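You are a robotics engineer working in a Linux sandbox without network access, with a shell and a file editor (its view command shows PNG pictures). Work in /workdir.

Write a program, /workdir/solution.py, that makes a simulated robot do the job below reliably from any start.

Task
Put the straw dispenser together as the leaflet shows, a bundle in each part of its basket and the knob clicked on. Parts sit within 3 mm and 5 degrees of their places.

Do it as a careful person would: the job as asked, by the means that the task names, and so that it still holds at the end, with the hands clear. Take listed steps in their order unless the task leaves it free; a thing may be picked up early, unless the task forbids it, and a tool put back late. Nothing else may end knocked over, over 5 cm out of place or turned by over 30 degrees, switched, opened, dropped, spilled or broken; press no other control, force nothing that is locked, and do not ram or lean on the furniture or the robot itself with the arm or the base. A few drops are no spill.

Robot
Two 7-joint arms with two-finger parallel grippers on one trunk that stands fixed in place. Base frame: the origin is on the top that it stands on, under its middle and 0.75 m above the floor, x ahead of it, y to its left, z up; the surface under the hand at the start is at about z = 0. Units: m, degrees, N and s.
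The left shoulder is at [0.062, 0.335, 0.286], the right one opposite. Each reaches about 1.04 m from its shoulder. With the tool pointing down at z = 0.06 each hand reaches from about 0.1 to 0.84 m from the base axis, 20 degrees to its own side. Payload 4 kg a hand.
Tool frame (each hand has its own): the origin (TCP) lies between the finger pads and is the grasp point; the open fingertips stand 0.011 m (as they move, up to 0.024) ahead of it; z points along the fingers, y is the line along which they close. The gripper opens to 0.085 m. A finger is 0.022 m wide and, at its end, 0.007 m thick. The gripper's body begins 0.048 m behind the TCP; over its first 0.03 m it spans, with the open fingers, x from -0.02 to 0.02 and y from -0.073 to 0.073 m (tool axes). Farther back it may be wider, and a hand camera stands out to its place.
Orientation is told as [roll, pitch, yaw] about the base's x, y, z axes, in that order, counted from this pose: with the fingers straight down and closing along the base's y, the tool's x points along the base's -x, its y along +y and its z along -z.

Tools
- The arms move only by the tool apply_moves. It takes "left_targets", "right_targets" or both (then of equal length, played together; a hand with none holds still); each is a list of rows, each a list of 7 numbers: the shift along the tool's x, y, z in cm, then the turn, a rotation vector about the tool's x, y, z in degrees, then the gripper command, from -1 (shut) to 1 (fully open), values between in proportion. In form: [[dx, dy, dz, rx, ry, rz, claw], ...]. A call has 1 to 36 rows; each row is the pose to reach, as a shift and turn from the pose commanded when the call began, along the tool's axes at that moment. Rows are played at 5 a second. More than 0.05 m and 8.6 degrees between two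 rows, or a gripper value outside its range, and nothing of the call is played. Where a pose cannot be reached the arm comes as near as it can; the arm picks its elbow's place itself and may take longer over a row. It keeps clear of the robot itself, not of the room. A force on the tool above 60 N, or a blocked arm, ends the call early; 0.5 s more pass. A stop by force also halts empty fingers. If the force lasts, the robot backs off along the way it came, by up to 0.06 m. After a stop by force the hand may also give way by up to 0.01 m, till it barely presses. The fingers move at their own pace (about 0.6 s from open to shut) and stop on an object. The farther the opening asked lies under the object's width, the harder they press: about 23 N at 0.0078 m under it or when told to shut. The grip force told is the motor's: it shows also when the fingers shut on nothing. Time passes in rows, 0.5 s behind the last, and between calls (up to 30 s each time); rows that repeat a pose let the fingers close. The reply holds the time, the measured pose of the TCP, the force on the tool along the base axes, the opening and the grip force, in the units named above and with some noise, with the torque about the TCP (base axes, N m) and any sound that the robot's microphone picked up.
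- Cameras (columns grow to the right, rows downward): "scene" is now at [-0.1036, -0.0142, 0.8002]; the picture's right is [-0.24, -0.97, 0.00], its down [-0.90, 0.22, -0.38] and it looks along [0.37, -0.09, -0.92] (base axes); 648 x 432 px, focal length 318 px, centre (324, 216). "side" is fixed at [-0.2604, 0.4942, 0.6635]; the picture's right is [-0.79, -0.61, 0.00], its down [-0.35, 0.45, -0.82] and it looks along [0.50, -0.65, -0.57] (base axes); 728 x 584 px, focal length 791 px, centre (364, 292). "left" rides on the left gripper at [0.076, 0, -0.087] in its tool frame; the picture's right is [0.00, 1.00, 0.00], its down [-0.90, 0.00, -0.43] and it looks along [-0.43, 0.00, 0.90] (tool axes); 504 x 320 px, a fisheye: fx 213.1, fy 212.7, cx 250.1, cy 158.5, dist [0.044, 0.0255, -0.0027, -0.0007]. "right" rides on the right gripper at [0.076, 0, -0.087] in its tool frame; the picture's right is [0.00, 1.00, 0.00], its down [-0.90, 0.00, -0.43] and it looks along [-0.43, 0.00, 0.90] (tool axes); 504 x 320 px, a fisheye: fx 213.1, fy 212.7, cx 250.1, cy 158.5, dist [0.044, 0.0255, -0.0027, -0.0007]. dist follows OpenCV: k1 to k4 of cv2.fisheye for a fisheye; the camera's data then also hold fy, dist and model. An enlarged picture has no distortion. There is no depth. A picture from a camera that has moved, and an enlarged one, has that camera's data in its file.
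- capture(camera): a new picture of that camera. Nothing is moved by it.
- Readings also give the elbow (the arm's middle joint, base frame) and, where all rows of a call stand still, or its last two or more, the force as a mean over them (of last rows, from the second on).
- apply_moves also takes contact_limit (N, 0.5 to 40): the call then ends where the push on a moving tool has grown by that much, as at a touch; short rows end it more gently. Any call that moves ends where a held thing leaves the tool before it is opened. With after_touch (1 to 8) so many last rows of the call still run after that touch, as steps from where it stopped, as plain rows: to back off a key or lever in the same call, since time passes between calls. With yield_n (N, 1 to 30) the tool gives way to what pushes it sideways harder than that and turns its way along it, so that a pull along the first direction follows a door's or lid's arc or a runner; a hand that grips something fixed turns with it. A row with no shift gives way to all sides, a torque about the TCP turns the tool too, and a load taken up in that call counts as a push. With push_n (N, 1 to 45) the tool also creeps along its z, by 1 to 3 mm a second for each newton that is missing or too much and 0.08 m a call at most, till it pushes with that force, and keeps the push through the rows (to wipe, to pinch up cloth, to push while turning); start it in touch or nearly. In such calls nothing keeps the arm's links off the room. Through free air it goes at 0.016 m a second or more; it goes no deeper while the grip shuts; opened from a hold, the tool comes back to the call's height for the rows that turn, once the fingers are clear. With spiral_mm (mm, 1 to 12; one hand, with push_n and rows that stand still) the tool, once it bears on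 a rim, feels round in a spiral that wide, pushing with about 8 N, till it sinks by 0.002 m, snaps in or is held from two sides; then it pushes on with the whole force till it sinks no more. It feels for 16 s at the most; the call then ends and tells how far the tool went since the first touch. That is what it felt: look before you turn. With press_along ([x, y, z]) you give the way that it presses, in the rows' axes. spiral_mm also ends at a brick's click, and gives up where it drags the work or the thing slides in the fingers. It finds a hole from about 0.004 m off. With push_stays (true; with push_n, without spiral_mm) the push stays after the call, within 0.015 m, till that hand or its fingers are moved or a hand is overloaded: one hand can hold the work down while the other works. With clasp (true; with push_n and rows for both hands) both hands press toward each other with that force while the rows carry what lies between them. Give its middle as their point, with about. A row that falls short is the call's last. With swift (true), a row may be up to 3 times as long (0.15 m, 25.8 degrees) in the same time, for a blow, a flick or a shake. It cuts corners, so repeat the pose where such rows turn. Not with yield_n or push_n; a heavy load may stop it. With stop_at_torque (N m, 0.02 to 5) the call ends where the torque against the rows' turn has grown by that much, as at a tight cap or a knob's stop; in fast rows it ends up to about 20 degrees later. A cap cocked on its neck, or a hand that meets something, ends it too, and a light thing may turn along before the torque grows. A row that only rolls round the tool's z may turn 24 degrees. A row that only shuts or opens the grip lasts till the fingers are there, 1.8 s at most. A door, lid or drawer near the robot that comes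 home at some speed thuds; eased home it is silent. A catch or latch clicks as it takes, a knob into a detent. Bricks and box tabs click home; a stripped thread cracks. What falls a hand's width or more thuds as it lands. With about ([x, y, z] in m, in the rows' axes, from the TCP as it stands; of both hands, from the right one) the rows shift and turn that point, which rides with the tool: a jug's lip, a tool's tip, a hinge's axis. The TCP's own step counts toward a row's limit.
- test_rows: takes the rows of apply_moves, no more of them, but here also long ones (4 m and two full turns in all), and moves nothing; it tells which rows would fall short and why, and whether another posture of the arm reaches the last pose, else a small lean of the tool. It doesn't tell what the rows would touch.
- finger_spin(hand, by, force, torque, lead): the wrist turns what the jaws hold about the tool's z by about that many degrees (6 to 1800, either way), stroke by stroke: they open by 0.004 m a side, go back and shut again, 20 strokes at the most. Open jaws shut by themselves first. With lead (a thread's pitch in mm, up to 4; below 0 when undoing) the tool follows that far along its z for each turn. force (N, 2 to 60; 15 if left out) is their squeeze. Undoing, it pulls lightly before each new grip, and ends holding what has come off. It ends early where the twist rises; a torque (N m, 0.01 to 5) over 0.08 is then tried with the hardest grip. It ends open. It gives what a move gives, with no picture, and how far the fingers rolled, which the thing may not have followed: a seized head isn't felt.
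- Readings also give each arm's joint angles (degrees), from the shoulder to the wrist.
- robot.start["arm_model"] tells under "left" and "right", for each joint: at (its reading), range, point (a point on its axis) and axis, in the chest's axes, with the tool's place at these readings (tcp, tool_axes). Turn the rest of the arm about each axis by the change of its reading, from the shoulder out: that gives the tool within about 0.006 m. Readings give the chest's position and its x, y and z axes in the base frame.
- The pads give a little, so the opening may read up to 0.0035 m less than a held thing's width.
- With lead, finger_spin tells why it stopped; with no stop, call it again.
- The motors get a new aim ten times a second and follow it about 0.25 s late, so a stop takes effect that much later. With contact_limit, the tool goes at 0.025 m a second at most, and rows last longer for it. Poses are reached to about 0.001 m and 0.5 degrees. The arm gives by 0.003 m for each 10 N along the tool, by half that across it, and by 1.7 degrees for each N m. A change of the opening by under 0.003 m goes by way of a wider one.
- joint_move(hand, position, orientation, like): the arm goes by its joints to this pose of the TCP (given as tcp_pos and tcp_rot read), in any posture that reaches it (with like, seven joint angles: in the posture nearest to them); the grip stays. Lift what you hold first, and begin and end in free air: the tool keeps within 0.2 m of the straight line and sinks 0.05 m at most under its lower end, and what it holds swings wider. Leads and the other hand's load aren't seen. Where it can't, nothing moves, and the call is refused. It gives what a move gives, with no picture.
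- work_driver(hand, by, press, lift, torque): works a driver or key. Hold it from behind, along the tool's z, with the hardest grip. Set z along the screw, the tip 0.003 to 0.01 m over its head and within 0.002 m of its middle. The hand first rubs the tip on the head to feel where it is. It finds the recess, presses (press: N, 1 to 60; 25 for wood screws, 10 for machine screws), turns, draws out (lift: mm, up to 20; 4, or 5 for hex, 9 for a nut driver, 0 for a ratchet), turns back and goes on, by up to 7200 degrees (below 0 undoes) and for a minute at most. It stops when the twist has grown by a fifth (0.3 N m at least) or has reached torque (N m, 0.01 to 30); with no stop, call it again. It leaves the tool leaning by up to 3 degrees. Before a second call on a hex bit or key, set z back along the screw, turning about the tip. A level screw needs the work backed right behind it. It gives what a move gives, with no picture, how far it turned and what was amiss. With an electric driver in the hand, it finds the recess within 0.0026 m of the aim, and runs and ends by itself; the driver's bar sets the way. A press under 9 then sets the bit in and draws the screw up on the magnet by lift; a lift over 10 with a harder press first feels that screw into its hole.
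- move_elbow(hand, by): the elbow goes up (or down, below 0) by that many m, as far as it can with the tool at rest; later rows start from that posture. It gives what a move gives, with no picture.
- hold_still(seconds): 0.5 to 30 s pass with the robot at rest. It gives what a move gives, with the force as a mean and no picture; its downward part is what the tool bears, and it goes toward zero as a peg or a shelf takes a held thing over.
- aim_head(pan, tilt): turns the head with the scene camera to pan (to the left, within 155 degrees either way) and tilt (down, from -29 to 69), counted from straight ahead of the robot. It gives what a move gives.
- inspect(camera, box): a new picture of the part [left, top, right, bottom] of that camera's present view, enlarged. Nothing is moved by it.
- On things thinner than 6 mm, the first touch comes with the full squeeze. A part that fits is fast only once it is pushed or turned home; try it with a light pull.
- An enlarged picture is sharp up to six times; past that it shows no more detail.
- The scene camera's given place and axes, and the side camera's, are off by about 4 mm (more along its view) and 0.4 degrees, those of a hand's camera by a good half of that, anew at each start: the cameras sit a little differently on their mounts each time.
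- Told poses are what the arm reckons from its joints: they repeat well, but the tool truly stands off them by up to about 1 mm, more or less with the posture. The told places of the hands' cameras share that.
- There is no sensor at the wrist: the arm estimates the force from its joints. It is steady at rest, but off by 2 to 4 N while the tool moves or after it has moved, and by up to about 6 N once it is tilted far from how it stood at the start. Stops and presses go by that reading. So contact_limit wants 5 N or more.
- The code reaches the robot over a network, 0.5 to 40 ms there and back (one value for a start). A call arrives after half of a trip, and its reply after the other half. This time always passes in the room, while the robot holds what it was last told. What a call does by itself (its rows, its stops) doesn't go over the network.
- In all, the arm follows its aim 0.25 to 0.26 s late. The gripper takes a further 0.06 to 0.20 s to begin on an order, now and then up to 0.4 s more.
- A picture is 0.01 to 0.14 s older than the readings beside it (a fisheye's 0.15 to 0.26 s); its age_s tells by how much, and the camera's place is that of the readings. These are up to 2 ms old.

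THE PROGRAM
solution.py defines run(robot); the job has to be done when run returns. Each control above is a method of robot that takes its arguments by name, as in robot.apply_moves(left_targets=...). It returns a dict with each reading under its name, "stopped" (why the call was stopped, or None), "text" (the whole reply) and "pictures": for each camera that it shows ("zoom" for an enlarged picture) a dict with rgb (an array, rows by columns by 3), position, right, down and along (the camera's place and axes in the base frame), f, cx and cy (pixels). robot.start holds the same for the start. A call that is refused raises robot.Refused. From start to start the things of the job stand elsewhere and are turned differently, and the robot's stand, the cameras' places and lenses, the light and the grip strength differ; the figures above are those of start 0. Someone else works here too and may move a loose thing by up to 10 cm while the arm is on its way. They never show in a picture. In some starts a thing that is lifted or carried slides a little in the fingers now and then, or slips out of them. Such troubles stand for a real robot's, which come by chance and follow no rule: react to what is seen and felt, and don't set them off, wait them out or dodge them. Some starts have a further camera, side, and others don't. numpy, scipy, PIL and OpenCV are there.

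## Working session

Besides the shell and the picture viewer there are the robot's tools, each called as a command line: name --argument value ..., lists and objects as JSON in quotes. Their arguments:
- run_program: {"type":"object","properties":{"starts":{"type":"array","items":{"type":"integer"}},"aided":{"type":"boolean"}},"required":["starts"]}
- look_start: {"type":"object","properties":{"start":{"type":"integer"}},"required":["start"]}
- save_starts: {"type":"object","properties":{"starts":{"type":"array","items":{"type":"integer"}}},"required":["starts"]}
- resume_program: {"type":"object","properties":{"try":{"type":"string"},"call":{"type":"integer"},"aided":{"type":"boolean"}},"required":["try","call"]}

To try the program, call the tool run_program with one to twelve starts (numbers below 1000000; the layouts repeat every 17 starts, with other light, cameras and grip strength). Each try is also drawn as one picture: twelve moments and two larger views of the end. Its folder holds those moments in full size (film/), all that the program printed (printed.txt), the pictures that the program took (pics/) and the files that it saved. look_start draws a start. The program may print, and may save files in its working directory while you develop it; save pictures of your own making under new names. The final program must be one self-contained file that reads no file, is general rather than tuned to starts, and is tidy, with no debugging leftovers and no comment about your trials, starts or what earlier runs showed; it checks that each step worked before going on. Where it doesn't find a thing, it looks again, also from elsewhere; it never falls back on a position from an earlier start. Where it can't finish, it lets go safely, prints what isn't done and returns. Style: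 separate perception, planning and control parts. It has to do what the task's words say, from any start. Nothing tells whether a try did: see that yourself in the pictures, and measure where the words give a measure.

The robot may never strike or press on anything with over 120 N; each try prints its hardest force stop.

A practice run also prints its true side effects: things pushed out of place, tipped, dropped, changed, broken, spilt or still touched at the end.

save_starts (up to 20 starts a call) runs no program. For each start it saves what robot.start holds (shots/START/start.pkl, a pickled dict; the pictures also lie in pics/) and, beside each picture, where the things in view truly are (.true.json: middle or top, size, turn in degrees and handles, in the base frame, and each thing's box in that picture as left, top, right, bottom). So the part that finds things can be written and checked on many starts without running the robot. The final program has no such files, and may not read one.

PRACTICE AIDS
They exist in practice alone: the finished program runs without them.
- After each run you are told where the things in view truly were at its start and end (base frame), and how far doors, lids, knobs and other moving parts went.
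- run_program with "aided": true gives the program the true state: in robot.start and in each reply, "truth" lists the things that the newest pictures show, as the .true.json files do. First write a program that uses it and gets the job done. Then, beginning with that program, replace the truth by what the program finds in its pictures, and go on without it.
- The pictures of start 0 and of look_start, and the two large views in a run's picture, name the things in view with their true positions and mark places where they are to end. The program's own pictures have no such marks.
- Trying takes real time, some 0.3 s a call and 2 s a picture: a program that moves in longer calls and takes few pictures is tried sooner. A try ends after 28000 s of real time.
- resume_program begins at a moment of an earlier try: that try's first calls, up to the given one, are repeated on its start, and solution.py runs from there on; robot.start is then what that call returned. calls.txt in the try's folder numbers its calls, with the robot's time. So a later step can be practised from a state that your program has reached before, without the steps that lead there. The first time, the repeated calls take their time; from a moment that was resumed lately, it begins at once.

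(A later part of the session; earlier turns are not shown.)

run_program --starts '[5100,5103,5105,5107,5109,5111,5112,5115,5118,5125]'

```text
start 5100: the program ran to its end; ended at 804 s after 485 calls; force stops 0; side effects: none; picture: runs/029_start5100/film.png
truly, at the start (base frame, m): dispenser foot middle [0.325, -0.219, 0.011], turned -103.0 degrees; clear straw jar middle [0.389, -0.147, 0.028], turned -176.0 degrees; lift basket middle [0.149, 0.186, 0.076], turned 108.0 degrees; straw bundle middle [0.358, 0.165, 0.059], turned -90.0 degrees; straw bundle middle [0.358, 0.113, 0.059], turned -90.0 degrees; straw bundle middle [0.358, 0.061, 0.059], turned -90.0 degrees; domed lid middle [0.121, -0.032, 0.011], turned 64.0 degrees; lift knob middle [0.252, 0.029, 0.02], turned -2.0 degrees; straw dispenser leaflet middle [0.52, -0.108, 0.133], turned -87.0 degrees; salt shaker middle [0.57, -0.4, 0.044], turned -90.0 degrees; standing paper napkin middle [0.349, -0.44, 0.09], its own corners [[0.348, -0.408, 0.04], [0.353, -0.472, 0.04], [0.355, -0.482, 0.138], [0.342, -0.398, 0.138]], 8% lying open; straw board middle [0.31, 0.065, 0.02], turned -90.0 degrees; full napkin box middle [0.35, -0.44, 0.035], turned -82.0 degrees; pepper shaker middle [0.58, -0.47, 0.044], turned -90.0 degrees; boxed napkin stack middle [0.35, -0.44, 0.022]; napkin box base middle [0.492, 0.262, 0.007], turned -90.0 degrees
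truly, at the end (base frame, m): dispenser foot middle [0.325, -0.219, 0.011], turned -103.0 degrees; clear straw jar middle [0.325, -0.219, 0.067], turned 81.0 degrees; lift basket middle [0.325, -0.219, 0.088], turned 48.0 degrees; straw bundle middle [0.314, -0.224, 0.066], turned -147.0 degrees; straw bundle middle [0.334, -0.227, 0.066], turned -104.0 degrees; straw bundle middle [0.328, -0.206, 0.066], turned -90.0 degrees; domed lid middle [0.325, -0.219, 0.131], turned 84.0 degrees; lift knob middle [0.325, -0.219, 0.164], turned -47.0 degrees; standing paper napkin middle [0.349, -0.44, 0.09], its own corners [[0.348, -0.408, 0.04], [0.353, -0.472, 0.04], [0.355, -0.482, 0.138], [0.342, -0.398, 0.138]], 8% lying open; napkin wrapper middle [0.288, 0.538, 0.019]; napkin stack middle [0.285, 0.546, 0.017]; full napkin box middle [0.35, -0.44, 0.035], turned -82.0 degrees; boxed napkin stack middle [0.35, -0.44, 0.022]; open paper napkin middle [0.34, -0.68, 0.001], its own corners [[0.243, -0.568, 0.0], [0.228, -0.777, 0.0], [0.437, -0.792, 0.0], [0.452, -0.583, 0.0]], 100% lying open; full napkin box base middle [0.35, -0.44, 0.007], turned -82.0 degrees; spray bottle trigger middle [0.603, -0.794, 0.225], turned to -0.0 degrees (shut 0.0, open 20.0)
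truly, parts that move: spray bottle trigger turns from 0 (shut) to 20 (open) degrees: -0 at the start, -0 to -0 on the way, -0 at the end
lid: the hand met something on its way.
The dispenser is together.

start 5103: the program ran to its end; ended at 649 s after 399 calls; force stops 0; side effects: none; picture: runs/029_start5103/film.png
truly, at the start (base frame, m): dispenser foot middle [0.36, -0.186, 0.011], turned 122.0 degrees; clear straw jar middle [0.285, 0.369, 0.059], turned 18.0 degrees; lift basket middle [0.159, 0.271, 0.076], turned 97.0 degrees; straw bundle middle [0.378, 0.261, 0.059], turned -90.0 degrees; straw bundle middle [0.378, 0.209, 0.059], turned -90.0 degrees; straw bundle middle [0.377, 0.157, 0.059], turned -90.0 degrees; domed lid middle [0.089, 0.051, 0.011], turned -93.0 degrees; lift knob middle [0.435, 0.052, 0.012], turned 98.0 degrees; straw dispenser leaflet middle [0.555, 0.021, 0.133], turned -90.0 degrees; straw board middle [0.329, 0.161, 0.02], turned -90.0 degrees; napkin box middle [0.631, 0.343, 0.03], turned -110.0 degrees; standing paper napkin middle [0.349, -0.34, 0.09], its own corners [[0.348, -0.308, 0.04], [0.353, -0.372, 0.04], [0.355, -0.382, 0.138], [0.342, -0.298, 0.138]], 8% lying open; napkin box base middle [0.484, 0.404, 0.007], turned -104.0 degrees; salt shaker middle [0.57, -0.3, 0.044], turned -90.0 degrees; full napkin box middle [0.35, -0.34, 0.035], turned -82.0 degrees; boxed napkin stack middle [0.35, -0.34, 0.022]
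truly, at the end (base frame, m): dispenser foot middle [0.36, -0.186, 0.011], turned 122.0 degrees; clear straw jar middle [0.361, -0.186, 0.067], turned -56.0 degrees; lift basket middle [0.36, -0.187, 0.088], turned 37.0 degrees; straw bundle middle [0.367, -0.174, 0.066], turned -123.0 degrees; straw bundle middle [0.367, -0.197, 0.066], turned -102.0 degrees; straw bundle middle [0.347, -0.189, 0.066], turned -150.0 degrees; domed lid middle [0.361, -0.187, 0.131], turned -151.0 degrees; lift knob middle [0.36, -0.187, 0.164], turned 6.0 degrees; standing paper napkin middle [0.349, -0.34, 0.09], its own corners [[0.348, -0.308, 0.04], [0.353, -0.372, 0.04], [0.355, -0.382, 0.138], [0.342, -0.298, 0.138]], 8% lying open; napkin wrapper middle [0.288, 0.638, 0.019]; open paper napkin middle [0.34, -0.58, 0.001], its own corners [[0.243, -0.468, 0.0], [0.228, -0.677, 0.0], [0.437, -0.692, 0.0], [0.452, -0.483, 0.0]], 100% lying open; napkin stack middle [0.285, 0.646, 0.017]; spray bottle trigger middle [0.603, -0.694, 0.225], turned to -0.0 degrees (shut 0.0, open 20.0); full napkin box middle [0.35, -0.34, 0.035], turned -82.0 degrees
truly, parts that move: spray bottle trigger turns from 0 (shut) to 20 (open) degrees: -0 at the start, -0 to -0 on the way, -0 at the end
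knob: the right hand finds no way to look at it.
The dispenser is together.

start 5105: the program ran to its end; ended at 1003 s after 579 calls; force stops 0; side effects: none; picture: runs/029_start5105/film.png
truly, at the start (base frame, m): dispenser foot middle [0.261, -0.241, 0.011], turned -179.0 degrees; clear straw jar middle [0.229, 0.353, 0.059], turned -127.0 degrees; lift basket middle [0.301, -0.101, 0.076], turned -170.0 degrees; straw bundle middle [0.308, 0.215, 0.059], turned -90.0 degrees; straw bundle middle [0.308, 0.163, 0.059], turned -90.0 degrees; straw bundle middle [0.308, 0.111, 0.059], turned -90.0 degrees; domed lid middle [0.404, 0.249, 0.011], turned 104.0 degrees; lift knob middle [0.179, -0.053, 0.012], turned -82.0 degrees; salt shaker middle [0.52, -0.35, 0.044], turned -90.0 degrees; straw dispenser leaflet middle [0.491, -0.044, 0.133], turned -91.0 degrees; pepper shaker middle [0.53, -0.42, 0.044], turned -90.0 degrees; standing paper napkin middle [0.299, -0.39, 0.09], its own corners [[0.298, -0.358, 0.04], [0.303, -0.422, 0.04], [0.305, -0.432, 0.138], [0.292, -0.348, 0.138]], 8% lying open; full napkin box middle [0.3, -0.39, 0.035], turned -82.0 degrees; boxed napkin stack middle [0.3, -0.39, 0.022]; full napkin box base middle [0.3, -0.39, 0.007], turned -82.0 degrees; napkin box middle [0.555, 0.288, 0.03], turned -124.0 degrees
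truly, at the end (base frame, m): dispenser foot middle [0.261, -0.241, 0.011], turned -179.0 degrees; clear straw jar middle [0.261, -0.241, 0.067], turned 79.0 degrees; lift basket middle [0.26, -0.241, 0.088], turned 172.0 degrees; straw bundle middle [0.269, -0.248, 0.066], turned 149.0 degrees; straw bundle middle [0.248, -0.247, 0.066], turned -60.0 degrees; straw bundle middle [0.262, -0.228, 0.066], turned -90.0 degrees; domed lid middle [0.261, -0.241, 0.131], turned 105.0 degrees; lift knob middle [0.26, -0.241, 0.164], turned -163.0 degrees; standing paper napkin middle [0.299, -0.39, 0.09], its own corners [[0.298, -0.358, 0.04], [0.303, -0.422, 0.04], [0.305, -0.432, 0.138], [0.292, -0.348, 0.138]], 8% lying open; spray bottle trigger middle [0.552, -0.745, 0.225], turned to -0.0 degrees (shut 0.0, open 20.0); napkin wrapper middle [0.238, 0.588, 0.019]; napkin stack middle [0.235, 0.596, 0.017]; open paper napkin middle [0.29, -0.63, 0.001], its own corners [[0.193, -0.518, 0.0], [0.178, -0.727, 0.0], [0.387, -0.742, 0.0], [0.402, -0.533, 0.0]], 100% lying open; full napkin box middle [0.3, -0.39, 0.035], turned -82.0 degrees; boxed napkin stack middle [0.3, -0.39, 0.022]; napkin box base middle [0.428, 0.383, 0.007], turned -118.0 degrees
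truly, parts that move: spray bottle trigger turns from 0 (shut) to 20 (open) degrees: -0 at the start, -0 to -0 on the way, -0 at the end
jar: the jar slipped out of the fingers.
jar: the left hand finds no way to look at it.
While withdrawing: the left arm did not get where it should (out of reach).
knob: the knob slipped out of the fingers.
The dispenser is together.

start 5107: the program ran to its end; ended at 829 s after 513 calls; force stops 0; side effects: none; picture: runs/029_start5107/film.png
truly, at the start (base frame, m): dispenser foot middle [0.29, -0.215, 0.011], turned -160.0 degrees; clear straw jar middle [0.301, 0.287, 0.063], turned -7.0 degrees; lift basket middle [0.291, -0.093, 0.076], turned 0.0 degrees; straw bundle middle [0.307, 0.22, 0.059], turned -95.0 degrees; straw bundle middle [0.302, 0.168, 0.059], turned -95.0 degrees; straw bundle middle [0.298, 0.117, 0.059], turned -95.0 degrees; domed lid middle [0.214, 0.196, 0.019], turned 7.0 degrees; lift knob middle [0.365, 0.197, 0.012], turned 90.0 degrees; salt shaker middle [0.52, -0.35, 0.044], turned -90.0 degrees; napkin box middle [0.591, 0.293, 0.03], turned -115.0 degrees; straw dispenser leaflet middle [0.502, -0.024, 0.133], turned -90.0 degrees; pepper shaker middle [0.53, -0.42, 0.044], turned -90.0 degrees; standing paper napkin middle [0.299, -0.39, 0.09], its own corners [[0.298, -0.358, 0.04], [0.303, -0.422, 0.04], [0.305, -0.432, 0.138], [0.292, -0.348, 0.138]], 8% lying open; full napkin box middle [0.3, -0.39, 0.035], turned -82.0 degrees; napkin box base middle [0.45, 0.366, 0.007], turned -108.0 degrees; boxed napkin stack middle [0.3, -0.39, 0.022]
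truly, at the end (base frame, m): dispenser foot middle [0.29, -0.215, 0.011], turned -160.0 degrees; clear straw jar middle [0.29, -0.214, 0.067], turned -92.0 degrees; lift basket middle [0.289, -0.214, 0.088], turned 0.0 degrees; straw bundle middle [0.3, -0.207, 0.066], turned -97.0 degrees; straw bundle middle [0.289, -0.225, 0.066], turned 20.0 degrees; straw bundle middle [0.28, -0.207, 0.066], turned -160.0 degrees; domed lid middle [0.29, -0.214, 0.131], turned -38.0 degrees; lift knob middle [0.289, -0.214, 0.164], turned -109.0 degrees; standing paper napkin middle [0.299, -0.39, 0.09], its own corners [[0.298, -0.358, 0.04], [0.303, -0.422, 0.04], [0.305, -0.432, 0.138], [0.292, -0.348, 0.138]], 8% lying open; spray bottle trigger middle [0.552, -0.745, 0.225], turned to -0.0 degrees (shut 0.0, open 20.0); napkin wrapper middle [0.238, 0.588, 0.019]; napkin stack middle [0.235, 0.596, 0.017]; open paper napkin middle [0.29, -0.63, 0.001], its own corners [[0.193, -0.518, 0.0], [0.178, -0.727, 0.0], [0.387, -0.742, 0.0], [0.402, -0.533, 0.0]], 100% lying open; full napkin box middle [0.3, -0.39, 0.035], turned -82.0 degrees; boxed napkin stack middle [0.3, -0.39, 0.022]; spray bottle middle [0.54, -0.71, 0.135], turned 110.0 degrees
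truly, parts that move: spray bottle trigger turns from 0 (shut) to 20 (open) degrees: -0 at the start, -0 to -0 on the way, -0 at the end
knob: the knob slipped out of the fingers.
knob: it is not where it was seen.
The dispenser is together.

start 5109: the program ran to its end; ended at 526 s after 345 calls; force stops 0; side effects: none; picture: runs/029_start5109/film.png
truly, at the start (base frame, m): dispenser foot middle [0.308, -0.121, 0.011], turned 92.0 degrees; clear straw jar middle [0.282, 0.242, 0.067], turned 44.0 degrees; lift basket middle [0.336, 0.353, 0.076], turned -109.0 degrees; straw bundle middle [0.358, 0.265, 0.059], turned -90.0 degrees; straw bundle middle [0.358, 0.213, 0.059], turned -90.0 degrees; straw bundle middle [0.358, 0.161, 0.059], turned -90.0 degrees; domed lid middle [0.356, -0.019, 0.011], turned -2.0 degrees; lift knob middle [0.214, -0.121, 0.012], turned 158.0 degrees; straw dispenser leaflet middle [0.532, 0.029, 0.133], turned -86.0 degrees; napkin box base middle [0.498, 0.389, 0.007], turned -97.0 degrees; standing paper napkin middle [0.349, -0.34, 0.09], its own corners [[0.348, -0.308, 0.04], [0.353, -0.372, 0.04], [0.355, -0.382, 0.138], [0.342, -0.298, 0.138]], 8% lying open; straw board middle [0.31, 0.165, 0.02], turned -90.0 degrees; napkin box middle [0.651, 0.347, 0.03], turned -103.0 degrees; full napkin box middle [0.35, -0.34, 0.035], turned -82.0 degrees; boxed napkin stack middle [0.35, -0.34, 0.022]; full napkin box base middle [0.35, -0.34, 0.007], turned -82.0 degrees
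truly, at the end (base frame, m): dispenser foot middle [0.308, -0.121, 0.011], turned 92.0 degrees; clear straw jar middle [0.307, -0.121, 0.067], turned 14.0 degrees; lift basket middle [0.308, -0.121, 0.088], turned -168.0 degrees; straw bundle middle [0.298, -0.129, 0.066], turned -135.0 degrees; straw bundle middle [0.318, -0.126, 0.066], turned -97.0 degrees; straw bundle middle [0.306, -0.108, 0.066], turned -60.0 degrees; domed lid middle [0.307, -0.122, 0.131], turned -2.0 degrees; lift knob middle [0.308, -0.121, 0.164], turned 173.0 degrees; standing paper napkin middle [0.349, -0.34, 0.09], its own corners [[0.348, -0.308, 0.04], [0.353, -0.372, 0.04], [0.355, -0.382, 0.138], [0.342, -0.298, 0.138]], 8% lying open; napkin wrapper middle [0.288, 0.638, 0.019]; open paper napkin middle [0.34, -0.58, 0.001], its own corners [[0.243, -0.468, 0.0], [0.228, -0.677, 0.0], [0.437, -0.692, 0.0], [0.452, -0.483, 0.0]], 100% lying open; napkin stack middle [0.285, 0.646, 0.017]; spray bottle trigger middle [0.603, -0.694, 0.225], turned to -0.0 degrees (shut 0.0, open 20.0); full napkin box middle [0.35, -0.34, 0.035], turned -82.0 degrees
truly, parts that move: spray bottle trigger turns from 0 (shut) to 20 (open) degrees: -0 at the start, -0 to -0 on the way, -0 at the end
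The dispenser is together.

start 5111: the program ran to its end; ended at 669 s after 411 calls; force stops 0; side effects: none; picture: runs/029_start5111/film.png
truly, at the start (base frame, m): dispenser foot middle [0.207, -0.29, 0.011], turned -174.0 degrees; clear straw jar middle [0.075, 0.108, 0.059], turned 114.0 degrees; lift basket middle [0.099, -0.157, 0.076], turned 83.0 degrees; straw bundle middle [0.308, 0.165, 0.059], turned -90.0 degrees; straw bundle middle [0.308, 0.113, 0.059], turned -90.0 degrees; straw bundle middle [0.308, 0.061, 0.059], turned -90.0 degrees; domed lid middle [0.328, -0.129, 0.011], turned -57.0 degrees; lift knob middle [0.246, 0.057, 0.02], turned -23.0 degrees; straw dispenser leaflet middle [0.5, -0.1, 0.133], turned -90.0 degrees; standing paper napkin middle [0.299, -0.44, 0.09], its own corners [[0.298, -0.408, 0.04], [0.303, -0.472, 0.04], [0.305, -0.482, 0.138], [0.292, -0.398, 0.138]], 8% lying open; full napkin box middle [0.3, -0.44, 0.035], turned -82.0 degrees; boxed napkin stack middle [0.3, -0.44, 0.022]; full napkin box base middle [0.3, -0.44, 0.007], turned -82.0 degrees; pepper shaker middle [0.53, -0.47, 0.044], turned -90.0 degrees; salt shaker middle [0.52, -0.4, 0.044], turned -90.0 degrees; sponge middle [0.51, -0.61, 0.016]
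truly, at the end (base frame, m): dispenser foot middle [0.207, -0.29, 0.011], turned -174.0 degrees; clear straw jar middle [0.208, -0.29, 0.067], turned 158.0 degrees; lift basket middle [0.208, -0.29, 0.088], turned 113.0 degrees; straw bundle middle [0.206, -0.303, 0.066], turned 164.0 degrees; straw bundle middle [0.221, -0.286, 0.066], turned -116.0 degrees; straw bundle middle [0.198, -0.282, 0.066], turned 0.0 degrees; domed lid middle [0.208, -0.291, 0.131], turned -26.0 degrees; lift knob middle [0.208, -0.29, 0.164], turned 8.0 degrees; standing paper napkin middle [0.299, -0.44, 0.09], its own corners [[0.298, -0.408, 0.04], [0.303, -0.472, 0.04], [0.305, -0.482, 0.138], [0.292, -0.398, 0.138]], 8% lying open; full napkin box middle [0.3, -0.44, 0.035], turned -82.0 degrees; napkin wrapper middle [0.238, 0.538, 0.019]; napkin stack middle [0.235, 0.546, 0.017]; boxed napkin stack middle [0.3, -0.44, 0.022]; spray bottle trigger middle [0.552, -0.795, 0.225], turned to -0.0 degrees (shut 0.0, open 20.0); open paper napkin middle [0.29, -0.68, 0.001], its own corners [[0.193, -0.568, 0.0], [0.178, -0.777, 0.0], [0.387, -0.792, 0.0], [0.402, -0.583, 0.0]], 100% lying open; full napkin box base middle [0.3, -0.44, 0.007], turned -82.0 degrees
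truly, parts that move: spray bottle trigger turns from 0 (shut) to 20 (open) degrees: -0 at the start, -0 to -0 on the way, -0 at the end
knob: the knob slipped out of the fingers.
The dispenser is together.

start 5112: the program ran to its end; ended at 1283 s after 794 calls; force stops 0; side effects: none; picture: runs/029_start5112/film.png
truly, at the start (base frame, m): dispenser foot middle [0.207, -0.071, 0.011], turned 176.0 degrees; clear straw jar middle [0.334, -0.091, 0.059], turned -25.0 degrees; lift basket middle [0.071, 0.086, 0.076], turned -128.0 degrees; straw bundle middle [0.376, 0.262, 0.059], turned -93.0 degrees; straw bundle middle [0.374, 0.21, 0.059], turned -93.0 degrees; straw bundle middle [0.371, 0.158, 0.059], turned -93.0 degrees; domed lid middle [0.373, 0.042, 0.019], turned 6.0 degrees; lift knob middle [0.205, 0.058, 0.013], turned 26.0 degrees; straw dispenser leaflet middle [0.541, 0.033, 0.133], turned -88.0 degrees; standing paper napkin middle [0.349, -0.34, 0.09], its own corners [[0.348, -0.308, 0.04], [0.353, -0.372, 0.04], [0.355, -0.382, 0.138], [0.342, -0.298, 0.138]], 8% lying open; salt shaker middle [0.57, -0.3, 0.044], turned -90.0 degrees; full napkin box middle [0.35, -0.34, 0.035], turned -82.0 degrees; napkin box base middle [0.489, 0.404, 0.007], turned -98.0 degrees; boxed napkin stack middle [0.35, -0.34, 0.022]; full napkin box base middle [0.35, -0.34, 0.007], turned -82.0 degrees; straw board middle [0.324, 0.164, 0.02], turned -93.0 degrees
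truly, at the end (base frame, m): dispenser foot middle [0.207, -0.071, 0.011], turned 176.0 degrees; clear straw jar middle [0.207, -0.072, 0.067], turned -40.0 degrees; lift basket middle [0.207, -0.072, 0.088], turned -162.0 degrees; straw bundle middle [0.199, -0.08, 0.066], turned -149.0 degrees; straw bundle middle [0.22, -0.075, 0.066], turned -145.0 degrees; straw bundle middle [0.203, -0.059, 0.066], turned -55.0 degrees; domed lid middle [0.208, -0.071, 0.131], turned 24.0 degrees; lift knob middle [0.104, 0.24, 0.012], turned -119.0 degrees; standing paper napkin middle [0.349, -0.34, 0.09], its own corners [[0.348, -0.308, 0.04], [0.353, -0.372, 0.04], [0.355, -0.382, 0.138], [0.342, -0.298, 0.138]], 8% lying open; napkin wrapper middle [0.288, 0.638, 0.019]; open paper napkin middle [0.34, -0.58, 0.001], its own corners [[0.243, -0.468, 0.0], [0.228, -0.677, 0.0], [0.437, -0.692, 0.0], [0.452, -0.483, 0.0]], 100% lying open; napkin stack middle [0.285, 0.646, 0.017]; spray bottle trigger middle [0.602, -0.695, 0.225], turned to -0.0 degrees (shut 0.0, open 20.0); full napkin box middle [0.35, -0.34, 0.035], turned -82.0 degrees
truly, parts that move: spray bottle trigger turns from 0 (shut) to 20 (open) degrees: -0 at the start, -0 to -0 on the way, -0 at the end
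knob: the knob slipped out of the fingers.
knob: the fingers closed to 0 mm, which is not its width.
knob: the right arm did not get where it should (out of reach).
knob: the right arm did not get where it should (out of reach).
knob: the right arm did not get where it should (out of reach).
knob: the right arm did not get where it should (out of reach).
knob: it is not where it was seen.
knob: the right arm did not get where it should (out of reach).
knob: the fingers closed to 0 mm, which is not its width.
While withdrawing: there is no free way for the right hand.
knob: it is not where it was seen.
Not done: knob.

start 5115: the program ran to its end; ended at 734 s after 432 calls; force stops 0; side effects: none; picture: runs/029_start5115/film.png
truly, at the start (base frame, m): dispenser foot middle [0.241, -0.272, 0.011], turned 142.0 degrees; clear straw jar middle [0.159, -0.119, 0.059], turned -3.0 degrees; lift basket middle [0.306, 0.228, 0.079], turned -91.0 degrees; straw bundle middle [0.3, 0.163, 0.059], turned -95.0 degrees; straw bundle middle [0.295, 0.111, 0.059], turned -95.0 degrees; straw bundle middle [0.29, 0.06, 0.059], turned -95.0 degrees; domed lid middle [0.19, -0.029, 0.019], turned 119.0 degrees; lift knob middle [0.335, -0.138, 0.012], turned 145.0 degrees; salt shaker middle [0.52, -0.4, 0.044], turned -90.0 degrees; pepper shaker middle [0.53, -0.47, 0.044], turned -90.0 degrees; standing paper napkin middle [0.299, -0.44, 0.09], its own corners [[0.298, -0.408, 0.04], [0.303, -0.472, 0.04], [0.305, -0.482, 0.138], [0.292, -0.398, 0.138]], 8% lying open; napkin box middle [0.557, 0.29, 0.03], turned -104.0 degrees; straw dispenser leaflet middle [0.513, -0.101, 0.133], turned -93.0 degrees; straw board middle [0.243, 0.068,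 0.02], turned -95.0 degrees; napkin box base middle [0.404, 0.333, 0.007], turned -97.0 degrees; full napkin box middle [0.3, -0.44, 0.035], turned -82.0 degrees
truly, at the end (base frame, m): dispenser foot middle [0.241, -0.272, 0.011], turned 142.0 degrees; clear straw jar middle [0.241, -0.273, 0.067], turned -3.0 degrees; lift basket middle [0.24, -0.273, 0.088], turned -175.0 degrees; straw bundle middle [0.252, -0.277, 0.066], turned -98.0 degrees; straw bundle middle [0.23, -0.281, 0.066], turned -158.0 degrees; straw bundle middle [0.24, -0.262, 0.066], turned -40.0 degrees; domed lid middle [0.24, -0.273, 0.131], turned 47.0 degrees; lift knob middle [0.24, -0.273, 0.164], turned 129.0 degrees; standing paper napkin middle [0.299, -0.44, 0.09], its own corners [[0.298, -0.408, 0.04], [0.303, -0.472, 0.04], [0.305, -0.482, 0.138], [0.292, -0.398, 0.138]], 8% lying open; napkin wrapper middle [0.238, 0.538, 0.019]; full napkin box middle [0.3, -0.44, 0.035], turned -82.0 degrees; napkin stack middle [0.235, 0.546, 0.017]; boxed napkin stack middle [0.3, -0.44, 0.022]; spray bottle trigger middle [0.552, -0.795, 0.225], turned to -0.0 degrees (shut 0.0, open 20.0); open paper napkin middle [0.29, -0.68, 0.001], its own corners [[0.193, -0.568, 0.0], [0.178, -0.777, 0.0], [0.387, -0.792, 0.0], [0.402, -0.583, 0.0]], 100% lying open; full napkin box base middle [0.3, -0.44, 0.007], turned -82.0 degrees
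truly, parts that move: spray bottle trigger turns from 0 (shut) to 20 (open) degrees: -0 at the start, -0 to -0 on the way, -0 at the end
lid: it has been moved.
The dispenser is together.

start 5118: the program ran to its end; ended at 517 s after 332 calls; force stops 0; side effects: none; picture: runs/029_start5118/film.png
truly, at the start (base frame, m): dispenser foot middle [0.302, -0.241, 0.011], turned 129.0 degrees; clear straw jar middle [0.245, 0.013, 0.067], turned -99.0 degrees; lift basket middle [0.238, -0.107, 0.076], turned 49.0 degrees; straw bundle middle [0.358, 0.165, 0.059], turned -90.0 degrees; straw bundle middle [0.358, 0.113, 0.059], turned -90.0 degrees; straw bundle middle [0.358, 0.061, 0.059], turned -90.0 degrees; domed lid middle [0.108, 0.146, 0.011], turned -166.0 degrees; lift knob middle [0.447, 0.155, 0.012], turned -149.0 degrees; straw dispenser leaflet middle [0.521, -0.13, 0.133], turned -91.0 degrees; standing paper napkin middle [0.349, -0.44, 0.09], its own corners [[0.348, -0.408, 0.04], [0.353, -0.472, 0.04], [0.355, -0.482, 0.138], [0.342, -0.398, 0.138]], 8% lying open; salt shaker middle [0.57, -0.4, 0.044], turned -90.0 degrees; full napkin box middle [0.35, -0.44, 0.035], turned -82.0 degrees; boxed napkin stack middle [0.35, -0.44, 0.022]; pepper shaker middle [0.58, -0.47, 0.044], turned -90.0 degrees; full napkin box base middle [0.35, -0.44, 0.007], turned -82.0 degrees; straw board middle [0.31, 0.065, 0.02], turned -90.0 degrees
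truly, at the end (base frame, m): dispenser foot middle [0.302, -0.241, 0.011], turned 129.0 degrees; clear straw jar middle [0.302, -0.242, 0.067], turned -98.0 degrees; lift basket middle [0.303, -0.242, 0.088], turned 49.0 degrees; straw bundle middle [0.306, -0.229, 0.066], turned -90.0 degrees; straw bundle middle [0.313, -0.249, 0.066], turned -88.0 degrees; straw bundle middle [0.289, -0.245, 0.066], turned -150.0 degrees; domed lid middle [0.303, -0.242, 0.131], turned 135.0 degrees; lift knob middle [0.303, -0.242, 0.164], turned 161.0 degrees; standing paper napkin middle [0.349, -0.44, 0.09], its own corners [[0.348, -0.408, 0.04], [0.353, -0.472, 0.04], [0.355, -0.482, 0.138], [0.342, -0.398, 0.138]], 8% lying open; napkin wrapper middle [0.288, 0.538, 0.019]; napkin stack middle [0.285, 0.546, 0.017]; full napkin box middle [0.35, -0.44, 0.035], turned -82.0 degrees; boxed napkin stack middle [0.35, -0.44, 0.022]; open paper napkin middle [0.34, -0.68, 0.001], its own corners [[0.243, -0.568, 0.0], [0.228, -0.777, 0.0], [0.437, -0.792, 0.0], [0.452, -0.583, 0.0]], 100% lying open; full napkin box base middle [0.35, -0.44, 0.007], turned -82.0 degrees; spray bottle trigger middle [0.602, -0.795, 0.225], turned to -0.0 degrees (shut 0.0, open 20.0)
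truly, parts that move: spray bottle trigger turns from 0 (shut) to 20 (open) degrees: -0 at the start, -0 to -0 on the way, -0 at the end
The dispenser is together.

start 5125: the program ran to its end; ended at 748 s after 468 calls; force stops 0; side effects: none; picture: runs/029_start5125/film.png
truly, at the start (base frame, m): dispenser foot middle [0.268, -0.188, 0.011], turned -93.0 degrees; clear straw jar middle [0.267, -0.07, 0.059], turned -155.0 degrees; lift basket middle [0.134, 0.1, 0.076], turned 56.0 degrees; straw bundle middle [0.358, 0.265, 0.059], turned -90.0 degrees; straw bundle middle [0.358, 0.213, 0.059], turned -90.0 degrees; straw bundle middle [0.358, 0.161, 0.059], turned -90.0 degrees; domed lid middle [0.237, 0.266, 0.019], turned 155.0 degrees; lift knob middle [0.184, -0.096, 0.012], turned -133.0 degrees; napkin box base middle [0.466, 0.384, 0.007], turned -83.0 degrees; straw dispenser leaflet middle [0.534, -0.006, 0.133], turned -86.0 degrees; straw board middle [0.31, 0.165, 0.02], turned -90.0 degrees; napkin box middle [0.624, 0.378, 0.03], turned -90.0 degrees; standing paper napkin middle [0.349, -0.34, 0.09], its own corners [[0.348, -0.308, 0.04], [0.353, -0.372, 0.04], [0.355, -0.382, 0.138], [0.342, -0.298, 0.138]], 8% lying open; salt shaker middle [0.57, -0.3, 0.044], turned -90.0 degrees; full napkin box middle [0.35, -0.34, 0.035], turned -82.0 degrees; boxed napkin stack middle [0.35, -0.34, 0.022]
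truly, at the end (base frame, m): dispenser foot middle [0.268, -0.188, 0.011], turned -93.0 degrees; clear straw jar middle [0.269, -0.188, 0.067], turned -155.0 degrees; lift basket middle [0.268, -0.189, 0.088], turned 11.0 degrees; straw bundle middle [0.269, -0.2, 0.066], turned -87.0 degrees; straw bundle middle [0.256, -0.183, 0.066], turned -90.0 degrees; straw bundle middle [0.279, -0.181, 0.066], turned -120.0 degrees; domed lid middle [0.268, -0.188, 0.131], turned 104.0 degrees; lift knob middle [0.268, -0.189, 0.164], turned -118.0 degrees; standing paper napkin middle [0.349, -0.34, 0.09], its own corners [[0.348, -0.308, 0.04], [0.353, -0.372, 0.04], [0.355, -0.382, 0.138], [0.342, -0.298, 0.138]], 8% lying open; napkin wrapper middle [0.288, 0.638, 0.019]; open paper napkin middle [0.34, -0.58, 0.001], its own corners [[0.243, -0.468, 0.0], [0.228, -0.677, 0.0], [0.437, -0.692, 0.0], [0.452, -0.483, 0.0]], 100% lying open; spray bottle trigger middle [0.602, -0.695, 0.225], turned to -0.0 degrees (shut 0.0, open 20.0); napkin stack middle [0.285, 0.646, 0.017]; full napkin box middle [0.35, -0.34, 0.035], turned -82.0 degrees
truly, parts that move: spray bottle trigger turns from 0 (shut) to 20 (open) degrees: -0 at the start, -0 to -0 on the way, -0 at the end
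lid: the lid slipped out of the fingers.
lid: the fingers closed to 0 mm, which is not its width.
The dispenser is together.
```

View /workdir/runs/029_start5112/film.png

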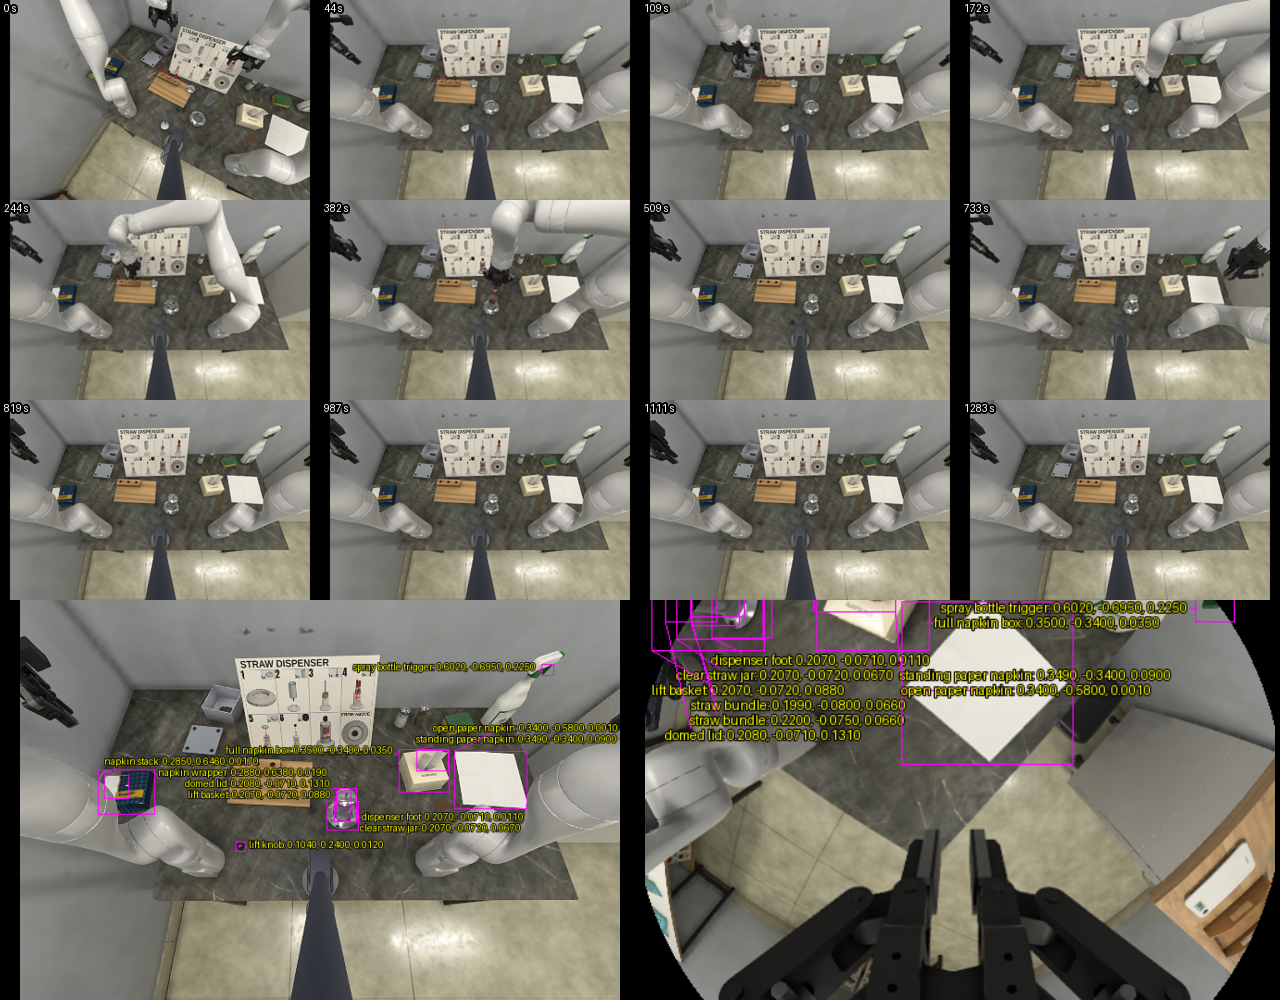

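```bash
cd /workdir && cp solution.py keep/solution_029.py && cp -r src src_029 && ls runs/029_start5112 && ls runs/029_start5112/pics | wc -l && grep -n "" runs/029_start5112/calls.txt | sed -n '400,800p' | cut -c1-110 | awk 'NR%1==0' | head -150
```

```text
calls.txt
film
film.png
pics
printed.txt
solution.py
426
400:400 633.4 s apply_moves
401:401 634.3 s apply_moves
402:402 634.4 s inspect
403:403 635.5 s apply_moves
404:404 638.9 s apply_moves
405:405 639.8 s apply_moves
406:406 640.7 s apply_moves
407:407 641.6 s apply_moves
408:408 643.2 s apply_moves
409:409 644.3 s apply_moves
410:410 645.8 s apply_moves
411:411 649.2 s apply_moves
412:412 656.4 s joint_move
413:413 657.4 s hold_still
414:414 657.4 s capture
415:415 657.5 s inspect
416:416 657.5 s inspect
417:417 657.6 s inspect
418:418 657.6 s inspect
419:419 661.5 s apply_moves
420:420 665.0 s apply_moves
421:421 665.0 s inspect
422:422 667.9 s apply_moves
423:423 670.1 s move_elbow
424:424 672.6 s apply_moves
425:425 672.6 s inspect
426:426 674.8 s apply_moves
427:427 677.3 s apply_moves
428:428 677.4 s inspect
429:429 681.5 s joint_move
430:430 683.9 s apply_moves
431:431 686.6 s apply_moves
432:432 689.5 s apply_moves
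433:433 689.5 s inspect
434:434 691.7 s apply_moves
435:435 694.2 s apply_moves
436:436 696.6 s move_elbow
437:437 696.6 s inspect
438:438 698.7 s apply_moves
439:439 701.3 s apply_moves
440:440 701.3 s inspect
441:441 705.6 s test_rows
442:442 707.5 s apply_moves
443:443 707.5 s inspect
444:444 707.8 s test_rows
445:445 710.7 s apply_moves
446:446 710.7 s inspect
447:447 711.8 s test_rows
448:448 715.3 s apply_moves
449:449 715.3 s inspect
450:450 715.8 s test_rows
451:451 716.1 s test_rows
452:452 718.2 s apply_moves
453:453 719.7 s apply_moves
454:454 720.5 s apply_moves
455:455 723.5 s apply_moves
456:456 726.6 s apply_moves
457:457 729.5 s apply_moves
458:458 732.7 s apply_moves
459:459 736.2 s apply_moves
460:460 740.0 s joint_move
461:461 741.0 s hold_still
462:462 741.0 s capture
463:463 741.1 s inspect
464:464 741.1 s inspect
465:465 741.2 s inspect
466:466 741.2 s inspect
467:467 744.7 s apply_moves
468:468 744.7 s inspect
469:469 746.9 s apply_moves
470:470 749.4 s apply_moves
471:471 749.5 s inspect
472:472 751.6 s apply_moves
473:473 754.1 s apply_moves
474:474 754.2 s inspect
475:475 755.1 s apply_moves
476:476 756.8 s joint_move
477:477 760.2 s apply_moves
478:478 760.2 s inspect
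479:479 762.4 s apply_moves
480:480 764.9 s apply_moves
481:481 764.9 s inspect
482:482 767.1 s apply_moves
483:483 769.6 s apply_moves
484:484 769.6 s inspect
485:485 777.5 s test_rows
486:486 780.5 s apply_moves
487:487 784.0 s apply_moves
488:488 784.0 s inspect
489:489 784.2 s test_rows
490:490 786.4 s apply_moves
491:491 786.4 s inspect
492:492 787.6 s test_rows
493:493 789.9 s apply_moves
494:494 792.6 s apply_moves
495:495 792.7 s inspect
496:496 793.1 s test_rows
497:497 793.4 s test_rows
498:498 795.3 s apply_moves
499:499 796.7 s apply_moves
500:500 797.4 s apply_moves
501:501 800.4 s apply_moves
502:502 803.5 s apply_moves
503:503 806.5 s apply_moves
504:504 809.6 s apply_moves
505:505 813.1 s apply_moves
506:506 818.3 s joint_move
507:507 819.3 s hold_still
508:508 819.3 s capture
509:509 819.4 s inspect
510:510 819.4 s inspect
511:511 819.5 s inspect
512:512 819.5 s inspect
513:513 823.2 s apply_moves
514:514 823.3 s inspect
515:515 825.4 s apply_moves
516:516 828.0 s apply_moves
517:517 828.0 s inspect
518:518 830.1 s apply_moves
519:519 832.7 s apply_moves
520:520 832.7 s inspect
521:521 833.6 s apply_moves
522:522 836.7 s joint_move
523:523 838.9 s apply_moves
524:524 841.6 s apply_moves
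525:525 841.6 s inspect
526:526 843.8 s apply_moves
527:527 846.3 s apply_moves
528:528 846.3 s inspect
529:529 848.5 s apply_moves
530:530 851.0 s apply_moves
531:531 852.9 s move_elbow
532:532 852.9 s inspect
533:533 859.5 s test_rows
534:534 862.8 s apply_moves
535:535 862.8 s inspect
536:536 863.1 s test_rows
537:537 865.2 s apply_moves
538:538 867.2 s move_elbow
539:539 867.2 s inspect
540:540 868.2 s test_rows
541:541 870.5 s apply_moves
542:542 873.3 s apply_moves
543:543 873.3 s inspect
544:544 873.7 s test_rows
545:545 874.1 s test_rows
546:546 876.0 s apply_moves
547:547 877.3 s apply_moves
548:548 878.0 s apply_moves
549:549 881.0 s apply_moves
```

```bash
cd /workdir && cat src/50_control.py
```

```text
# =====================================================================================================
# CONTROL
# =====================================================================================================

PARKING = {'left': (0.27, 0.5, 0.4), 'right': (0.25, -0.58, 0.4)}


class Mishap(Exception):
    """A step did not go as planned."""


class NoWay(Mishap):
    """The arm cannot get to where it is wanted. It has not moved."""


TROUBLES = (Mishap, ValueError, IndexError, cv2.error)      # the latter come of a picture with nothing to go by


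class Arm:
    def __init__(self, robot, hand):
        self.robot, self.hand, self.reach = robot, hand, Reach(hand)
        self.opening = 0.085    # as it was last asked for
        self.part = None        # what the fingers hold
        self.held = None        # and its place in the tool frame
        self.parked = False
        self.clicks = 0
        self.read(robot.start)

    def read(self, reply):
        axes = Rotation.from_euler('xyz', reply[f'{self.hand}_tcp_rot'], degrees=True).as_matrix() @ FINGERS_DOWN
        self.pose = Pose(np.array(reply[f'{self.hand}_tcp_pos'], float), axes)
        self.width, self.elbow = reply[f'{self.hand}_gripper_width'], np.array(reply[f'{self.hand}_elbow'])
        self.twist = self.reach.side * reply[f'{self.hand}_joint angles'][6]
        self.clicks += any(sound in reply.get('text', '').partition('heard:')[2] for sound in ('snap', 'click'))

    def skin(self):
        """Points on the hand and on what it holds, in the tool frame."""
        return hand_skin(self.opening) if self.part is None else laden_skin(self.part, self.held)

    def rows(self, poses):
        """The poses as the robot takes them. The turns run on without a jump, also past half a turn."""
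        (point, axes), roll, rows = self.pose, np.zeros(3), []
        for pose in poses:
            short = Rotation.from_matrix(axes.T @ pose.axes).as_rotvec(degrees=True)
            roll = min((short, short - 360 * unit(short)), key=lambda way: np.linalg.norm(way - roll))
            rows.append([*(100 * (pose.point - point) @ axes).tolist(), *roll.tolist(), 2 * self.opening / 0.085 - 1])
        return rows

    def call(self, method, **arguments):
        try:
            reply = method(**arguments)
        except self.robot.Refused as refusal:
            raise Mishap(f'the robot refused a move ({refusal})') from None
        self.read(reply)
        if self.part is not None and self.width < self.part.width - 0.004:
            part, self.part = self.part, None
            part.place, part.left_at = None, self.pose.point
            raise Mishap(f'the {part.name} slipped out of the fingers')
        return reply

    def follow(self, poses, **guard):
        """Plays the poses. With a guard, returns whether it ended the move; other stops are mishaps."""
        self.parked = False
        for first in range(0, len(poses), 20):
            chunk = poses[first:first + 20]
            reply = self.call(self.robot.apply_moves, **{f'{self.hand}_targets': self.rows(chunk)}, **guard)
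            if reply['stopped'] and guard:
                return True
            astray = np.linalg.norm(self.pose.point - chunk[-1].point) > 0.006 or turn_between(self.pose, chunk[-1]) > 3
            if reply['stopped'] or astray:
                raise Mishap(f'the {self.hand} arm did not get where it should ({reply["stopped"] or "out of reach"})')
        return False

    def cruise(self, route):
        """Follows a route through free air. The elbow, which tends to sink on the way, is kept up."""
        ends = np.linspace(0, len(route), 2 + len(route) // 14).astype(int)
        for first, last in zip(ends, ends[1:]):
            self.follow((route + 2 * route[-1:])[first:last + 2 * (last == len(route))])
            sunk = (self.reach.shoulder + self.reach.links(self.pose.point, self.pose.axes[:, 2])[0] - self.elbow)[2]
            if sunk > 0.04:
                self.call(self.robot.move_elbow, hand=self.hand, by=float(sunk))

    def move(self, goal, step=0.02):
        self.follow(straight(self.pose, goal, step) + [goal])

    def move_exactly(self, goal):
        for _ in range(3):
            self.move(goal, 0.008)
            if np.linalg.norm(self.pose.point - goal.point) < 0.35 * MM:
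                break

    def feel(self, goal, force, step=2 * MM):
        """Moves slowly toward a pose and returns whether it touched something on the way."""
        return self.follow(straight(self.pose, goal, step), contact_limit=force)

    def open(self, opening):
        self.part, self.opening = None, opening
        self.follow([self.pose] * 2)

    def grip(self, part):
        self.opening = 0.0
        self.follow([self.pose] * 3)
        if abs(self.width - part.width) > 0.0035:
            raise Mishap(f'the fingers closed to {self.width / MM:.0f} mm, which is not its width')
        self.part, self.held, part.left_at = part, in_tool(self.pose, part.place), None

    def can_follow(self, *legs):
        """Asks the robot, which also knows its own body, whether the arm can go along these lists of poses."""
        stride = max(7, sum(map(len, legs)) // (35 - len(legs)) + 1)
        rows = self.rows([pose for leg in legs for pose in leg[::-stride][::-1]])
        try:
            return 'would fall short' not in self.robot.test_rows(**{f'{self.hand}_targets': rows})['text']
        except self.robot.Refused:
            return True

    def parking_pose(self):
        return self.reach.pose(np.array(PARKING[self.hand]), -UP, float(np.clip(self.twist, -90, 90)))

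    def park(self):
        """Takes the arm by its joints to its parking place and into its usual posture. Returns whether it got there."""
        if self.pose.point[2] < 0.33:
            fingers_down = swing(self.pose.axes[:, 2], -UP) @ self.pose.axes
            with suppress(Mishap):
                self.move(Pose(self.pose.point * [1, 1, 0] + 0.335 * UP, fingers_down))
        if self.pose.point[2] < 0.31:
            return False
        pose = self.parking_pose()
        angles = Rotation.from_matrix(pose.axes @ FINGERS_DOWN).as_euler('xyz', degrees=True)
        with suppress(self.robot.Refused):
            self.read(self.robot.joint_move(hand=self.hand, position=pose.point.tolist(), orientation=angles.tolist(),
                                            like=[float(angle) for angle in self.reach.joints(pose)]))
        self.parked = np.linalg.norm(self.pose.point - pose.point) < 0.02
        return self.parked


class Cameras:
    def __init__(self, robot):
        self.robot = robot
        self.lenses = robot.start['pictures']
        self.mounts = {camera: np.zeros(6) for camera in ('scene', *HANDS)}

    def enlarge(self, camera, low, high):
        size = self.lenses[camera]['rgb'].shape[1::-1]
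        corners = np.clip([*np.floor(low), *np.ceil(high)], 0, size * 2)
        try:
            return self.robot.inspect(camera=camera, box=[int(c) for c in corners])['pictures']['zoom']
        except self.robot.Refused as refusal:
            raise Mishap(f'the {camera} camera gave no picture ({refusal})') from None

    def lower(self, view, by):
        """Notes that the camera of a view sat lower than was thought."""
        self.mounts[view.camera][:3] -= view.told_axes @ (by * UP)
        view.correct(self.mounts[view.camera])

    def overview(self):
        """The work area as the head sees it, pieced together from four enlargements."""
        whole = View('scene', self.robot.capture(camera='scene')['pictures']['scene'])
        pixels = whole.pixels(np.concatenate([grid(*WORK_AREA, [0.0]), [[WORK_AREA[0][1], 0, 0.16]]]))
        middle, half = (pixels.min(axis=0) + pixels.max(axis=0)) / 2, np.ptp(pixels, axis=0) / 2
        tile = max(half[0] / 3, half[1] / 2) * np.array([3, 2]) + [6, 4]
        lows = [middle - [3, 2] - corner * (tile - [6, 4]) for corner in grid([0, 1], [0, 1])]
        return View('scene', stitch([self.enlarge('scene', low, low + tile) for low in lows]), self.mounts['scene'])

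    def wide(self, hand):
        """What a hand's camera sees above the fingers."""
        lens = self.lenses[hand]
        low, high = np.array([[-0.65, -0.75], [0.65, 0.26]]) * lens['f'] + [lens['cx'], lens['cy']]
        return View(hand, self.enlarge(hand, low, high), self.mounts[hand])

    def close_up(self, arm, shape, place, margin=0.012):
        lens = self.lenses[arm.hand]
        local = ((shape.skin(place, 0.01) - arm.pose.point) @ arm.pose.axes - CAMERA_ON_TOOL) @ CAMERA_AXES_ON_TOOL.T
        matrix = np.array([[lens['f'], 0, lens['cx']], [0, lens['f'], lens['cy']], [0, 0, 1]], float)
        distortion = np.array(lens['dist'], float)
        pixels = cv2.fisheye.projectPoints(local[None], np.zeros(3), np.zeros(3), matrix, distortion)[0][0]
        half = max(np.ptp(pixels, axis=0).max() / 2 + margin * lens['f'] / local[:, 2].mean(), 36)
        middle = (pixels.min(axis=0) + pixels.max(axis=0)) / 2
        return View(arm.hand, self.enlarge(arm.hand, middle - half, middle + half), self.mounts[arm.hand])
```

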